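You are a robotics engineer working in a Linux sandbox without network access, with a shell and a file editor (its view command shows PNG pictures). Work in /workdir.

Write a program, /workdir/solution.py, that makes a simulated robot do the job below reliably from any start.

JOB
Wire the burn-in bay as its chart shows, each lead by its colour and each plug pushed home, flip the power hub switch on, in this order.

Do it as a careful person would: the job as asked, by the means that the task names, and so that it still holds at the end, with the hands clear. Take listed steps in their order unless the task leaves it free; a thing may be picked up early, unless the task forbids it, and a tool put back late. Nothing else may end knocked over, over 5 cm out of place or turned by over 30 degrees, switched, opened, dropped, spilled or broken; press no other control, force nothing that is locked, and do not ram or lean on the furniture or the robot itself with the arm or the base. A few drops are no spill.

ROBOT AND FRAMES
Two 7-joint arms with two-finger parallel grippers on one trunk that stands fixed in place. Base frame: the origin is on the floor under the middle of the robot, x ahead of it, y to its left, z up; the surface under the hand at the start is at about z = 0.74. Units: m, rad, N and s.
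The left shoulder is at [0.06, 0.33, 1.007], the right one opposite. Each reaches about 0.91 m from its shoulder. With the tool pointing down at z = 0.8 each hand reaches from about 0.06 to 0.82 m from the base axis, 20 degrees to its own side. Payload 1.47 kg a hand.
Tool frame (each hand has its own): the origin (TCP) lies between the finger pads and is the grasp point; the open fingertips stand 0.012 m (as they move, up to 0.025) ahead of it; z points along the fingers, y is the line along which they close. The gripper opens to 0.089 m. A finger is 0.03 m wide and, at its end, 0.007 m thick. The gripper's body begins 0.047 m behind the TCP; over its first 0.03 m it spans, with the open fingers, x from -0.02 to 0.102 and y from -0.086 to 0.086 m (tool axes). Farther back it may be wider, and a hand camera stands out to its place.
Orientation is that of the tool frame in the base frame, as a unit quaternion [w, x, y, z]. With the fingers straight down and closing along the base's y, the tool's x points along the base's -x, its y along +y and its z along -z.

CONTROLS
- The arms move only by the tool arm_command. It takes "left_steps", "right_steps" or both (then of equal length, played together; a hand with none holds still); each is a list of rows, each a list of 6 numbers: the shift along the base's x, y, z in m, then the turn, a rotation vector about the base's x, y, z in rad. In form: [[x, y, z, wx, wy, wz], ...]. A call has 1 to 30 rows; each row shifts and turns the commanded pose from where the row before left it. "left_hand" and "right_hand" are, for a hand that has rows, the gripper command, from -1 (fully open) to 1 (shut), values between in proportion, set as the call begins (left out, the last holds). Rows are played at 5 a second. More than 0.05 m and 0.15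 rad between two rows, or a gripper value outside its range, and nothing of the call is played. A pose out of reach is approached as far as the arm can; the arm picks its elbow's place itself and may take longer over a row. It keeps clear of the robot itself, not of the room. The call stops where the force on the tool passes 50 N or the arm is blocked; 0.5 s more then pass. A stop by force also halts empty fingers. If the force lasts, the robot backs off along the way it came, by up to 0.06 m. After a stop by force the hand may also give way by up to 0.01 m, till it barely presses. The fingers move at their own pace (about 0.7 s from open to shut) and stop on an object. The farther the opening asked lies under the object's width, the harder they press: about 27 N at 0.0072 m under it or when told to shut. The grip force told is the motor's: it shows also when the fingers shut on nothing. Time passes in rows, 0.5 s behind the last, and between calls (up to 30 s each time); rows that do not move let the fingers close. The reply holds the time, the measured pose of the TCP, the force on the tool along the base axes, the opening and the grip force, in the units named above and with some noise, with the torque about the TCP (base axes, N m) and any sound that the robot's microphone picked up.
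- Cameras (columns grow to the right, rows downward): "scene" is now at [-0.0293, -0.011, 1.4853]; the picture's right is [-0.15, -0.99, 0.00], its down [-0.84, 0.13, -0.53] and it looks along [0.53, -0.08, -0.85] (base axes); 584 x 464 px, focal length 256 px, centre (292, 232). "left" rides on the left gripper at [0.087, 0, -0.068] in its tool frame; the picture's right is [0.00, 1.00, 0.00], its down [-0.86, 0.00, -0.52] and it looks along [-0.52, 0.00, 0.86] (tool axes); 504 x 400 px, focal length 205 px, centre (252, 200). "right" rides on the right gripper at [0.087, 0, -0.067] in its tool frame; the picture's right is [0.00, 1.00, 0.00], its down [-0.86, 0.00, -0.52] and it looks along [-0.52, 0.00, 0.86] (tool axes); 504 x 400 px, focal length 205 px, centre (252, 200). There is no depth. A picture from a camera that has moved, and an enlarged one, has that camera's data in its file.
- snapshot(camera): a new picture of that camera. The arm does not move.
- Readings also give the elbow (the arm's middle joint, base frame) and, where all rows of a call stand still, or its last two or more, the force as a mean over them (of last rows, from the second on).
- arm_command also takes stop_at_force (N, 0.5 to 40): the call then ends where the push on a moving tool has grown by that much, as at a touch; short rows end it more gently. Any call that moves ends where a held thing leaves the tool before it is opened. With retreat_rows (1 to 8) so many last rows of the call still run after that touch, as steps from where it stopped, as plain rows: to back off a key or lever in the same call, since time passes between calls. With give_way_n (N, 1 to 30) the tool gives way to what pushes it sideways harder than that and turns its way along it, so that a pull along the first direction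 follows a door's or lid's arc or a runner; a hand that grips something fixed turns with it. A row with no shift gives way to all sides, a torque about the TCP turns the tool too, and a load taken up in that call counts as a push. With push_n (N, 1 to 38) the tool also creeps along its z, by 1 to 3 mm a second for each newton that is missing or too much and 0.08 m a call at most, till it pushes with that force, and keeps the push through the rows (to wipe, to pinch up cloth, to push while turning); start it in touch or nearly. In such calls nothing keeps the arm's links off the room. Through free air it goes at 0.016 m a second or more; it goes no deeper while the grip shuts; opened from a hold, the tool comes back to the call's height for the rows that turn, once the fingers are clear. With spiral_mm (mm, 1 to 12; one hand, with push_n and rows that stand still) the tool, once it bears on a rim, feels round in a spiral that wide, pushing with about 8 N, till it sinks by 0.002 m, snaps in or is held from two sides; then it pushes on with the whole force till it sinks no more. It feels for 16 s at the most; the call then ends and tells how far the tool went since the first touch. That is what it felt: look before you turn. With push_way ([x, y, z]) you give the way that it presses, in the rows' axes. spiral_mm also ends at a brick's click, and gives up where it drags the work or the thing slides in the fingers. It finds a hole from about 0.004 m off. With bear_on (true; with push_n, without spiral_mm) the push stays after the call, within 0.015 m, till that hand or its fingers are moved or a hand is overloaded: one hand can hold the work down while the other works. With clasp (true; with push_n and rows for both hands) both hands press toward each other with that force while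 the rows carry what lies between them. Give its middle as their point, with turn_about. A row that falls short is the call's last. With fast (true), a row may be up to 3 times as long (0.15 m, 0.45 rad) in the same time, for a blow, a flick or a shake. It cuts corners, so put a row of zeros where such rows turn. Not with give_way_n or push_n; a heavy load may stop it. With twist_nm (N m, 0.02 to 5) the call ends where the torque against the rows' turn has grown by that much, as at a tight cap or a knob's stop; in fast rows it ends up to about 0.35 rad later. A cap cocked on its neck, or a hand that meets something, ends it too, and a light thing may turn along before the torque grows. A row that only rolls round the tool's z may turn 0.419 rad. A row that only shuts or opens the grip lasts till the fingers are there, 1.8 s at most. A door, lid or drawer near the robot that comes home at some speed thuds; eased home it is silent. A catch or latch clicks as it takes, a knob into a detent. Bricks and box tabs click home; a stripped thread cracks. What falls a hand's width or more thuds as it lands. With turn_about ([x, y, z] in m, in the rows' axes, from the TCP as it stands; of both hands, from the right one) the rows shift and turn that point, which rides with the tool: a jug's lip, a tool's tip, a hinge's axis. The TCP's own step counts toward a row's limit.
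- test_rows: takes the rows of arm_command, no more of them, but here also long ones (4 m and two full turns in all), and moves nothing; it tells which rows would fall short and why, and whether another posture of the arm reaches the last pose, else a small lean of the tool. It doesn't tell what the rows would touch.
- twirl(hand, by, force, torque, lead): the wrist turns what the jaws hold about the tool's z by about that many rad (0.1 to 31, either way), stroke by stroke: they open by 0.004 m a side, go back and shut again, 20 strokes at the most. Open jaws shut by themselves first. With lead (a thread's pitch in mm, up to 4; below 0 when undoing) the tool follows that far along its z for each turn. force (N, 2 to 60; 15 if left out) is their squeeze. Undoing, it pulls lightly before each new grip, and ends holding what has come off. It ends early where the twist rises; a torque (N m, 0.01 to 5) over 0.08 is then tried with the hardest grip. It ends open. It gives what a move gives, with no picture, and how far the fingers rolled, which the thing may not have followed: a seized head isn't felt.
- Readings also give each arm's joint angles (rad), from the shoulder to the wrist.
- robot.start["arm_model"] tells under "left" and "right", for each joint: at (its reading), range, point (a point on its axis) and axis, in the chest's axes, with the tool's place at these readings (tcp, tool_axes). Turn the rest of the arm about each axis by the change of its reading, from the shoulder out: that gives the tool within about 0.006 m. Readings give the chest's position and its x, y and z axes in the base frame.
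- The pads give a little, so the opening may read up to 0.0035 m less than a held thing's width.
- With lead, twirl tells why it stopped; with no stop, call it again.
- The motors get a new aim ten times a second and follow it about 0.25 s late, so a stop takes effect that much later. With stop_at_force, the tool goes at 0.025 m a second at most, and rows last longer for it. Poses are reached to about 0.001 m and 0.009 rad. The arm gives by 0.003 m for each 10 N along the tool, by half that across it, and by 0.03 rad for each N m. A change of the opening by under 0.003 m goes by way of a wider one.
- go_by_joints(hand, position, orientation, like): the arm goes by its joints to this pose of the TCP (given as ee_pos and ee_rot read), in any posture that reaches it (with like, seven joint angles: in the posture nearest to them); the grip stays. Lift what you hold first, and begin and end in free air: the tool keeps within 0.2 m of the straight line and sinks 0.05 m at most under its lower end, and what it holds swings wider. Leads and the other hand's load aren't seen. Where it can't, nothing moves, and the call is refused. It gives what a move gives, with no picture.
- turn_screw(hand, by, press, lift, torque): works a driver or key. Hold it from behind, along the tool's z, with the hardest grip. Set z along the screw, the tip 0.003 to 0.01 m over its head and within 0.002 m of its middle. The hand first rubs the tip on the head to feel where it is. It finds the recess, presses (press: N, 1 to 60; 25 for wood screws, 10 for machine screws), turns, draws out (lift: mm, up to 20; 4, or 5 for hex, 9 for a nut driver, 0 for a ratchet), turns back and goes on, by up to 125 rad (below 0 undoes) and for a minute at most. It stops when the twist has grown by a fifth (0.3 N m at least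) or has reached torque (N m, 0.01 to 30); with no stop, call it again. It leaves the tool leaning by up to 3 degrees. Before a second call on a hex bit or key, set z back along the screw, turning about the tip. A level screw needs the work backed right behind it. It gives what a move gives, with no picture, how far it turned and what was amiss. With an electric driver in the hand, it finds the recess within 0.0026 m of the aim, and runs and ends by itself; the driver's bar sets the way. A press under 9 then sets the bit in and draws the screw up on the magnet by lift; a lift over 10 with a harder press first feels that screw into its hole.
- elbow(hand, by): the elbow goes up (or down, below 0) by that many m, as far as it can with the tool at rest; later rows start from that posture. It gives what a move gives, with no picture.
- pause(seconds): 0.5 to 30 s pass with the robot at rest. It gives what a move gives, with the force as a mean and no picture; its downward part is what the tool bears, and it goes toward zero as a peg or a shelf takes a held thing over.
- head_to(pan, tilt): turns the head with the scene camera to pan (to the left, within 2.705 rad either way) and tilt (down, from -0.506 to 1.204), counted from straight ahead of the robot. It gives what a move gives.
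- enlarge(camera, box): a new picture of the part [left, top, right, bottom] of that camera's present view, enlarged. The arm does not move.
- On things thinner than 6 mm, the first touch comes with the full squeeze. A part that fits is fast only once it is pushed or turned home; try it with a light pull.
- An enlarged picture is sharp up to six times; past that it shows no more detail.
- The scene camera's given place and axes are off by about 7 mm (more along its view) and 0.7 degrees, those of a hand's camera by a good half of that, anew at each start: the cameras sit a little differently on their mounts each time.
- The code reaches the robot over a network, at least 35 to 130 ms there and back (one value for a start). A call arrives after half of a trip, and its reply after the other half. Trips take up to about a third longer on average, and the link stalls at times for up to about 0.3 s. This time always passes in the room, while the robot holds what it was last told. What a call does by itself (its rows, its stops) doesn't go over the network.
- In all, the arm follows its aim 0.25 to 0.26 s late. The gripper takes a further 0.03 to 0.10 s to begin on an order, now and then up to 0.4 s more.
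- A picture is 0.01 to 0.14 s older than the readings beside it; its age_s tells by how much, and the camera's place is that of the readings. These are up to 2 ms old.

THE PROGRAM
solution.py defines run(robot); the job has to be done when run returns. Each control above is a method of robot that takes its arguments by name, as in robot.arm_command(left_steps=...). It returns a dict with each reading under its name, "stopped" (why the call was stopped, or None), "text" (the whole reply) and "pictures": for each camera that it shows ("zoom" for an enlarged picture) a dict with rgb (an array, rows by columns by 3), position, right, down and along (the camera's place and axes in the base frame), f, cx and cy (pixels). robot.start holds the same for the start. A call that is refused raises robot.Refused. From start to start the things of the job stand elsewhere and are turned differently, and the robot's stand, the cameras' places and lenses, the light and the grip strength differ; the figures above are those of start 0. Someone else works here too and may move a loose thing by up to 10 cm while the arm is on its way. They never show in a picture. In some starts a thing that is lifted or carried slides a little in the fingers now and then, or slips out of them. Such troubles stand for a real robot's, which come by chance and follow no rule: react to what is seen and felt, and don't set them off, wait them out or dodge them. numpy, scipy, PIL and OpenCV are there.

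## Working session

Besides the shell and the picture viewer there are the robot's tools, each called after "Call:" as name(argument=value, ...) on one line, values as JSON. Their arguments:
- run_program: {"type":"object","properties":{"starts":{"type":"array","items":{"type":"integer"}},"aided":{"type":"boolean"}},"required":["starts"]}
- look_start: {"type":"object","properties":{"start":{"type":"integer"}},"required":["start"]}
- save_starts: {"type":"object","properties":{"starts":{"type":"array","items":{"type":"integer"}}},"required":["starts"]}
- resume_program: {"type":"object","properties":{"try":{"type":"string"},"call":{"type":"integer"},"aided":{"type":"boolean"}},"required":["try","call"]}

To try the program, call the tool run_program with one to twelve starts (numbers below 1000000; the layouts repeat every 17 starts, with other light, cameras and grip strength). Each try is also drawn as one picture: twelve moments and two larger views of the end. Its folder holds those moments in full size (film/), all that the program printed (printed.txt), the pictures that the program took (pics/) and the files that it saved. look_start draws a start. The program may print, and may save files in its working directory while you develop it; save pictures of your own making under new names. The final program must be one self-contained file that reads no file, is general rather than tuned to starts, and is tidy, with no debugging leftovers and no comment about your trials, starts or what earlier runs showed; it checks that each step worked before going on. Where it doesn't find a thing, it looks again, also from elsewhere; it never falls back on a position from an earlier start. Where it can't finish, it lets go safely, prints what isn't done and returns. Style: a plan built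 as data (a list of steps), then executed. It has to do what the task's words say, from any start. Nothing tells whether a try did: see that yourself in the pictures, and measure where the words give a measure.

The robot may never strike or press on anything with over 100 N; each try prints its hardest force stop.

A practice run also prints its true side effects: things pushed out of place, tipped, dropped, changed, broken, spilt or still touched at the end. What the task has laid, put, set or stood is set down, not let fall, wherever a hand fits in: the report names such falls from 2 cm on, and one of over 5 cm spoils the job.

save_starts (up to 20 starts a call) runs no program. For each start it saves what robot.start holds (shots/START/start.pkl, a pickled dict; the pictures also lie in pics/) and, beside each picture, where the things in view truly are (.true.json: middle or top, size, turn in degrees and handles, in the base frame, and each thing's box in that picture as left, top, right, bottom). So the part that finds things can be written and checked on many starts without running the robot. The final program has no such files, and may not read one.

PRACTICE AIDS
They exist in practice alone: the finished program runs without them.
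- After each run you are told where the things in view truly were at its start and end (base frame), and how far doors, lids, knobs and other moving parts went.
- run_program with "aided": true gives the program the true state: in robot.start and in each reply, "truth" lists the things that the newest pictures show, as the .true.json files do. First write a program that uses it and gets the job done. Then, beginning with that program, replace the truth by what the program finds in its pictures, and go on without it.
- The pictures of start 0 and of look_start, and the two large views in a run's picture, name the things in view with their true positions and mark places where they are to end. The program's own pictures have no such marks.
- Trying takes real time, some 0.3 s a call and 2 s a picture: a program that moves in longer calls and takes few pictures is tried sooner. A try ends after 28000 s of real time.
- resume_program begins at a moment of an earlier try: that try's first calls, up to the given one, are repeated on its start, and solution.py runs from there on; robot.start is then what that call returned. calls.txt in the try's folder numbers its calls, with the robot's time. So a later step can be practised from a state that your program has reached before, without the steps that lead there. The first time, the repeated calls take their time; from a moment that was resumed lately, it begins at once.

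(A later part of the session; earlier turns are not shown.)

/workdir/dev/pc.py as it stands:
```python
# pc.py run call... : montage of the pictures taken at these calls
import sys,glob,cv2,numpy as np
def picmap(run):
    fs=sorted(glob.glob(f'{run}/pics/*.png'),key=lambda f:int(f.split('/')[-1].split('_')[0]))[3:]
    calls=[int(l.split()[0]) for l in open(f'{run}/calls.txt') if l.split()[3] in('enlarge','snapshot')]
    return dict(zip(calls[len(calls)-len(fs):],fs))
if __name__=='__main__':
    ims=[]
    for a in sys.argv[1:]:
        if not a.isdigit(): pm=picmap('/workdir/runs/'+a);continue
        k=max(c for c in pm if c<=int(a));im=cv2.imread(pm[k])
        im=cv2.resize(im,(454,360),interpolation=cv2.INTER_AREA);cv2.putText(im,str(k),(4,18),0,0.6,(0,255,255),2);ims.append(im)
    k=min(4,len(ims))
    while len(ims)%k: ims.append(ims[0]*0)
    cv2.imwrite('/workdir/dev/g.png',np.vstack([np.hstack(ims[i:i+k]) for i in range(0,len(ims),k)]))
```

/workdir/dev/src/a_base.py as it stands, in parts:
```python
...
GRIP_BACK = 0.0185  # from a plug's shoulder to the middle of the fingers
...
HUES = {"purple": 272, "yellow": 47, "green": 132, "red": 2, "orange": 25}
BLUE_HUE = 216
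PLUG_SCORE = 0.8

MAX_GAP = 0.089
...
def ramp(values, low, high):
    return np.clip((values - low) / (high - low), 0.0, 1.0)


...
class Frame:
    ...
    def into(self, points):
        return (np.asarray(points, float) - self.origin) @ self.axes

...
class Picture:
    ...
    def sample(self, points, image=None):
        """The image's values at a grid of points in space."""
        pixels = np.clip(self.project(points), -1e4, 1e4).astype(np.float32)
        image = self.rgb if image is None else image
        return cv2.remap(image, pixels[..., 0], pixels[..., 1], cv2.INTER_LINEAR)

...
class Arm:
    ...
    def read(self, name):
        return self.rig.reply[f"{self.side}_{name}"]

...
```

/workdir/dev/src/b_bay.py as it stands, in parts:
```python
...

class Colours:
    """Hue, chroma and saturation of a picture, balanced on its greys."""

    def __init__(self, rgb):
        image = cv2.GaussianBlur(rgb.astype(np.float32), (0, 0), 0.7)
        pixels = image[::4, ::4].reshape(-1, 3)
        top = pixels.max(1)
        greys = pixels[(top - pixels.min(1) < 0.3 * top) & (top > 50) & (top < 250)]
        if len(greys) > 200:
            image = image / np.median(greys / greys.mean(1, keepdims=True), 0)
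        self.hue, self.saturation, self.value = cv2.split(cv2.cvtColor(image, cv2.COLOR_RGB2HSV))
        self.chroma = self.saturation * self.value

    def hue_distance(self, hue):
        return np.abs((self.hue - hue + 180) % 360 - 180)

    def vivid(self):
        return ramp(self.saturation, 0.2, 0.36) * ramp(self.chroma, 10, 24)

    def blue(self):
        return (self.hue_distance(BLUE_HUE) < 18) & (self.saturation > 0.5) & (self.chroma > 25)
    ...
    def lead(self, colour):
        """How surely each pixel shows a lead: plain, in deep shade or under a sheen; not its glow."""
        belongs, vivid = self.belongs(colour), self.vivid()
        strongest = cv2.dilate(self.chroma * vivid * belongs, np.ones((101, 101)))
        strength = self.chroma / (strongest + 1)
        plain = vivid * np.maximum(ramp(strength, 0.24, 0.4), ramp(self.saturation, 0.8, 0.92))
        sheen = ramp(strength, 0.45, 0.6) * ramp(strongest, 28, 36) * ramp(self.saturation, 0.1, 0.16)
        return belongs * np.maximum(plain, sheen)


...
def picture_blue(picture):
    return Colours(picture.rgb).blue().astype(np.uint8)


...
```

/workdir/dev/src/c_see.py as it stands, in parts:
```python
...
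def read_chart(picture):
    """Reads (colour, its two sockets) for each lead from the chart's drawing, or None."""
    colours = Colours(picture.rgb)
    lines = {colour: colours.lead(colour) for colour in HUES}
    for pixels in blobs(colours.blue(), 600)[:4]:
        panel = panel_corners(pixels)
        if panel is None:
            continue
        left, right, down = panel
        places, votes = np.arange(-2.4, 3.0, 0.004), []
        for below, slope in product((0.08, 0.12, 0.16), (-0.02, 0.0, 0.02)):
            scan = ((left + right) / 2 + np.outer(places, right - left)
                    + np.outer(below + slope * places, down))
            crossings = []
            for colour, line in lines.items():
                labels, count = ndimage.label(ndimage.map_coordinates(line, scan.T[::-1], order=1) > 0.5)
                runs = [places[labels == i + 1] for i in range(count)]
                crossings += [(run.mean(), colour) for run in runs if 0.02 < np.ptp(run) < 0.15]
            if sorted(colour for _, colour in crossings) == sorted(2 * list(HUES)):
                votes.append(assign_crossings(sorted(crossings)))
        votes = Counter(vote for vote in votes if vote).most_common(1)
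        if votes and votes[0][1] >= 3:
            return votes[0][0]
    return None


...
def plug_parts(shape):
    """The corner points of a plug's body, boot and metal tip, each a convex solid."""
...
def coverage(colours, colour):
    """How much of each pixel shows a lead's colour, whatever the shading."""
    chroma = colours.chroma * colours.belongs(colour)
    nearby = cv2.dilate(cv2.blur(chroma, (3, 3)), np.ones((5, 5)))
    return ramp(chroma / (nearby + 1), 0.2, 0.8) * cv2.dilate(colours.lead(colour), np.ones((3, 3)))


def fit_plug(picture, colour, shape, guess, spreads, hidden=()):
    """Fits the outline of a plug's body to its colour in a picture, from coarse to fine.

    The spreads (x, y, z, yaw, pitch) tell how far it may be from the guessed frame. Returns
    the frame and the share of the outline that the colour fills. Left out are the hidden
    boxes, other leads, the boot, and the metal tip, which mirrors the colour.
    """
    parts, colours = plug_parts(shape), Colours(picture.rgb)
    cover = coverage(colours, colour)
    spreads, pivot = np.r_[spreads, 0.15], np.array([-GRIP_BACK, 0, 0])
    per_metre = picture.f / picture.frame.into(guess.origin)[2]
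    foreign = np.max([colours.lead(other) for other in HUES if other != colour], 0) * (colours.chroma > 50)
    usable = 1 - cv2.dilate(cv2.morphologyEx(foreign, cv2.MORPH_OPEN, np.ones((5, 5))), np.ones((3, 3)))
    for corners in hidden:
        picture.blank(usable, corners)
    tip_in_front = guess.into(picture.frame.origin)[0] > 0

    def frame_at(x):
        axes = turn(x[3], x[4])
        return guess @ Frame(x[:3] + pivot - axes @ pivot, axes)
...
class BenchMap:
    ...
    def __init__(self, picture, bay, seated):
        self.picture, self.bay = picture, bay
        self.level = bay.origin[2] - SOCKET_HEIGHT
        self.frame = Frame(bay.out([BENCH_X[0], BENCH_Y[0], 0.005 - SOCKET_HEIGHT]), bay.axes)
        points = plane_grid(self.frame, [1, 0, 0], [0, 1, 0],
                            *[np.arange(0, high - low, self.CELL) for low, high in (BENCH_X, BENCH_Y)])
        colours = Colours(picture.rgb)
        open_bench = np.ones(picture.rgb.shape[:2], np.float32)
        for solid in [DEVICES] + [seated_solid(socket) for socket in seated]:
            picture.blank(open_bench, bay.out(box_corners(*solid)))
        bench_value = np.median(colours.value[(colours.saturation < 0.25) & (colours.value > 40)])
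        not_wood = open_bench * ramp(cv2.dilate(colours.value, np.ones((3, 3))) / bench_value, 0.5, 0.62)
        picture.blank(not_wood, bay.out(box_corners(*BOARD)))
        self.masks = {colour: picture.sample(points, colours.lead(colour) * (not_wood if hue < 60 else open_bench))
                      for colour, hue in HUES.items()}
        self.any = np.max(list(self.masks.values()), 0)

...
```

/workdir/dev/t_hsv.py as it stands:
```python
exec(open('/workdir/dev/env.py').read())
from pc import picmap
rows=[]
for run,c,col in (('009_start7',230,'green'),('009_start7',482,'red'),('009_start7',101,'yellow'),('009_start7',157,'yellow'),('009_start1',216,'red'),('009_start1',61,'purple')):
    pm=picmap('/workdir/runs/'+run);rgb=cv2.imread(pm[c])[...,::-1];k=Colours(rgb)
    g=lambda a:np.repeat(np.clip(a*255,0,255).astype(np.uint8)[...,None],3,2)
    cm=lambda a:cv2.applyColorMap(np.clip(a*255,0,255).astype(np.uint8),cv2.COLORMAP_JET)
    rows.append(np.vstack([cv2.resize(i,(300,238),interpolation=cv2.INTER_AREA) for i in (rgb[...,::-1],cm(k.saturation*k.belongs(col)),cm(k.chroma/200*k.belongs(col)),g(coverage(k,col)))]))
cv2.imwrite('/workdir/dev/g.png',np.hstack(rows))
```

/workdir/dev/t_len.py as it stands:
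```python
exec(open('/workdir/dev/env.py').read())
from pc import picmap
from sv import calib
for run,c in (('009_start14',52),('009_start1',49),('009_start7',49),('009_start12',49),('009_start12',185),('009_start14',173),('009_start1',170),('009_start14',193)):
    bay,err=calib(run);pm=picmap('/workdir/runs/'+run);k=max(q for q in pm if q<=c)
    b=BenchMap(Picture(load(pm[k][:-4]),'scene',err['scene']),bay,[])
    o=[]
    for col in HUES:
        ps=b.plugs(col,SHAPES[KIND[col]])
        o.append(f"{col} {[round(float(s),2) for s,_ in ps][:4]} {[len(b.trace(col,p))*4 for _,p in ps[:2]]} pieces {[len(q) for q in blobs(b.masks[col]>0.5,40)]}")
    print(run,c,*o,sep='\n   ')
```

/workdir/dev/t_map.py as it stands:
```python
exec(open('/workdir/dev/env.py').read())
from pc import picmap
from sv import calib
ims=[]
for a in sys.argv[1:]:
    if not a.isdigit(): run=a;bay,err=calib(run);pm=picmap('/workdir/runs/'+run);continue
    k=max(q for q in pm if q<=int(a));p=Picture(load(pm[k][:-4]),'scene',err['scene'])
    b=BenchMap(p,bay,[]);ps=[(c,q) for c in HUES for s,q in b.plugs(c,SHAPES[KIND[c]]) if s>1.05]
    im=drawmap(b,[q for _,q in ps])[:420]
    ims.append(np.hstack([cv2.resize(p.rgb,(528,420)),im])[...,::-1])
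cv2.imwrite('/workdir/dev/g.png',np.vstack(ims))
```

View /workdir/dev/g.png

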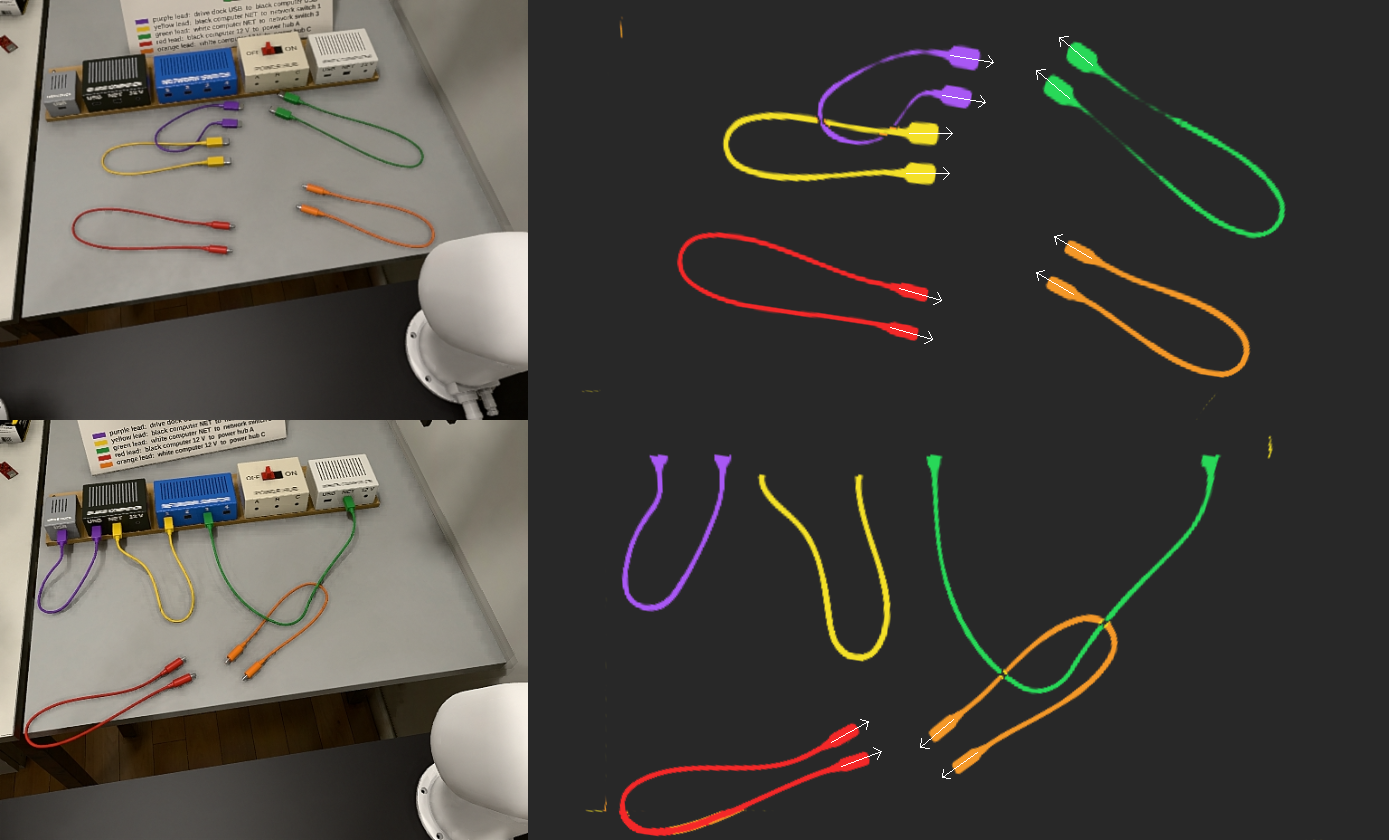

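```bash
cd /workdir && python - <<'EOF'
p='dev/src/b_bay.py';s=open(p).read()
s=s.replace('''    """Hue, chroma and saturation of a picture, balanced on its greys."""

    def __init__(self, rgb):
        image = cv2.GaussianBlur(rgb.astype(np.float32), (0, 0), 0.7)
''','''    """Hue, chroma and saturation of a picture, balanced on its greys."""

    def __init__(self, picture, distance=0.8):
        self.glow = np.ones((2 * int(GLOW_REACH * picture.f / distance) + 3,) * 2)
        image = cv2.GaussianBlur(picture.rgb.astype(np.float32), (0, 0), 0.7)
''').replace("np.ones((101, 101)))","self.glow)").replace("Colours(picture.rgb)","Colours(picture)")
open(p,'w').write(s)
p='dev/src/a_base.py';s=open(p).read()
s=s.replace("PLUG_SCORE = 0.8\n","GLOW_REACH = 0.015  # how far a lead's colour tints the bench\nPLUG_SCORE = 0.8\n")
open(p,'w').write(s)
p='dev/src/c_see.py';s=open(p).read()
s=s.replace('''    parts, colours = plug_parts(shape), Colours(picture.rgb)
    cover = coverage(colours, colour)
    spreads, pivot = np.r_[spreads, 0.15], np.array([-GRIP_BACK, 0, 0])
    per_metre = picture.f / picture.frame.into(guess.origin)[2]
''','''    distance = picture.frame.into(guess.origin)[2]
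    parts, colours, per_metre = plug_parts(shape), Colours(picture, distance), picture.f / distance
    cover = coverage(colours, colour)
    spreads, pivot = np.r_[spreads, 0.15], np.array([-GRIP_BACK, 0, 0])
''').replace('''        colours = Colours(picture.rgb)
        open_bench''','''        colours = Colours(picture, 1.1 * (picture.frame.origin[2] - self.level))
        open_bench''').replace("Colours(picture.rgb)","Colours(picture)")
open(p,'w').write(s)
p='dev/src/d_job.py';s=open(p).read()
s=s.replace("Colours(picture.rgb)","Colours(picture)")
open(p,'w').write(s)
EOF
python dev/t_len.py | grep -A5 "start7\|^   185" | head -30; python dev/t_map.py 009_start7 49 009_start14 52; python dev/t_fit.py 009_start7 009_start14
```

```text
009_start7
   49
   purple [1.23, 1.21] [328, 332] pieces [1892, 875]
   yellow [1.23, 1.21, 0.83] [412, 412] pieces [2478, 1176]
   green [1.18, 1.18] [536, 536] pieces [1069, 919, 750, 197, 128]
   red [1.24, 1.24] [488, 492] pieces [3057]
--
   185
   purple [0.97, 0.96] [316, 316] pieces [2181]
   yellow [0.88, 0.81, 0.81] [368, 168] pieces [2668]
   green [1.04, 1.01] [544, 544] pieces [1309, 1167, 635]
   red [1.25, 1.24, 0.89] [492, 492] pieces [3491]
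   orange [1.24, 1.24, 0.86] [392, 408] pieces [1561, 766, 702, 58]
009_start7 hover 52p 1.25 0.99 0.3 0.5 -1 | 72p 1.25 0.99 -0.2 -0.1 -0 | 92y 1.25 1.00 -1.3 0.3 0 | 119y 1.25 0.98 0.0 0.0 1 | 139y 1.25 1.00 -0.0 0.9 -0 | 157y 1.25 1.00 0.6 -0.7 -0 | 193g 1.25 0.98 -0.2 0.7 -0 | 230g 1.24 0.97 1.1 -0.8 0 | 236g 1.24 0.98 1.0 -0.7 0 | 473r 1.24 1.00 0.1 -0.0 -1 | 491r 1.24 1.00 -0.5 -0.1 0 | 511r 1.25 1.00 -1.6 0.6 -0 | 533o 1.25 0.99 -0.7 -0.1 -0 | 554o 1.25 0.99 -0.0 0.6 1 | 599g 1.23 0.99 0.0 -0.6 0 | 605g 1.24 0.99 -0.0 -0.5 0
009_start7 hand 61p 1.00 -0.1 -0.7 0.7 -2 90 | 81p 0.99 0.8 -0.2 -0.6 2 90 | 101y 1.00 -0.0 0.2 -1.7 10 82 | 128y 0.99 -0.2 -0.3 -1.1 7 90 | 166y 1.00 -0.7 0.4 1.1 -2 90 | 204g 0.99 -0.7 -0.3 1.6 -4 90 | 482r 0.99 -0.4 -0.1 -0.1 2 89 | 500r 0.99 -0.3 0.1 0.8 -1 90 | 522r 0.99 -0.2 -0.5 -0.2 1 90 | 543o 0.91 0.9 -0.3 1.1 -1 90 | 564o 0.88 -0.1 0.0 1.2 -3 90
009_start14 hover 55p 1.25 0.99 0.4 0.0 0 | 75p 1.25 0.99 1.1 0.5 -1 | 95y 1.25 0.95 0.6 -1.1 -0 | 115y 1.25 1.00 0.1 -0.3 -0 | 135g 1.25 0.99 -0.7 -0.5 -0 | 156g 1.25 0.99 -0.2 0.3 0 | 176r 1.25 0.99 -0.1 -0.2 -0 | 222r NONE | 284r 1.15 0.88 0.3 -1.4 7 | 308o 1.24 0.99 -1.4 0.1 -1 | 329o 1.25 0.99 -0.4 -0.0 0
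009_start14 hand 64p 0.97 -0.0 -0.4 -0.5 1 90 | 84p 0.82 2.5 0.4 -2.8 8 90 | 104y 1.00 -0.2 -0.6 0.9 -3 90 | 124y 1.00 -0.2 -0.7 0.9 -3 90 | 145g 1.00 -0.1 0.3 1.4 -4 90 | 165g 1.00 -0.2 -0.1 1.3 -4 90 | 185r 0.99 0.0 -0.2 0.3 -1 90 | 297r 0.98 0.0 -0.9 0.3 -0 90 | 318o 0.97 0.1 0.2 0.1 -1 90 | 340o 0.97 -0.3 -0.7 0.6 -1 90
```

View /workdir/dev/g.png

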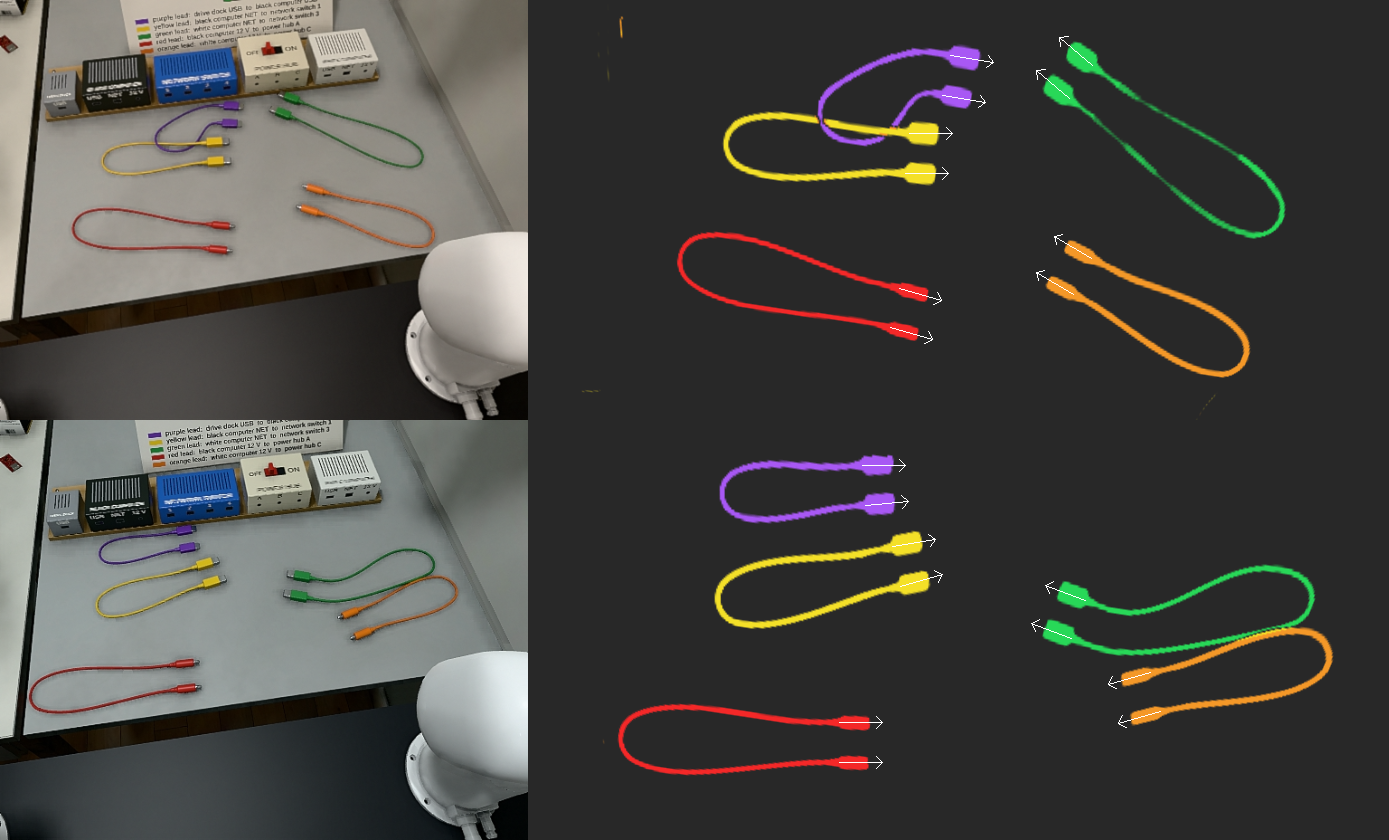

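```bash
cd /workdir && python - <<'EOF'
p='dev/src/b_bay.py';s=open(p).read()
s=s.replace('''    def vivid(self):
        return ramp(self.saturation, 0.2, 0.36) * ramp(self.chroma, 10, 24)

''','').replace('''        belongs, vivid = self.belongs(colour), self.vivid()
''','''        gain = 1.0 if is_warm(colour) else 1.4
        belongs = self.belongs(colour)
        vivid = ramp(gain * self.saturation, 0.2, 0.36) * ramp(gain * self.chroma, 10, 24)
''').replace("ramp(strongest, 28, 36)","ramp(gain * strongest, 28, 36)").replace('''class Colours:''','''def is_warm(colour):
    """Whether wood and lamplight come near this lead's hue."""
    return HUES[colour] < 60


class Colours:''')
open(p,'w').write(s)
p='dev/src/c_see.py';s=open(p).read()
s=s.replace('''        self.masks = {colour: picture.sample(points, colours.lead(colour) * (not_wood if hue < 60 else open_bench))
                      for colour, hue in HUES.items()}''','''        self.masks = {colour: picture.sample(points, colours.lead(colour)
                                             * (not_wood if is_warm(colour) else open_bench))
                      for colour in HUES}''')
open(p,'w').write(s)
EOF
sed -i 's/^for run,c,col in .*/for run,c,col in (("009_start14",84,"purple"),("009_start14",64,"purple"),("009_start14",222,"red"),("009_start7",564,"orange"),("009_start7",128,"yellow"),("009_start14",165,"green")):/; s/k=Colours(rgb)/k=Colours(Picture(load(pm[c][:-4]),"left"),0.12)/' dev/t_hsv.py; python dev/t_hsv.py
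```

```text
(no output)
```

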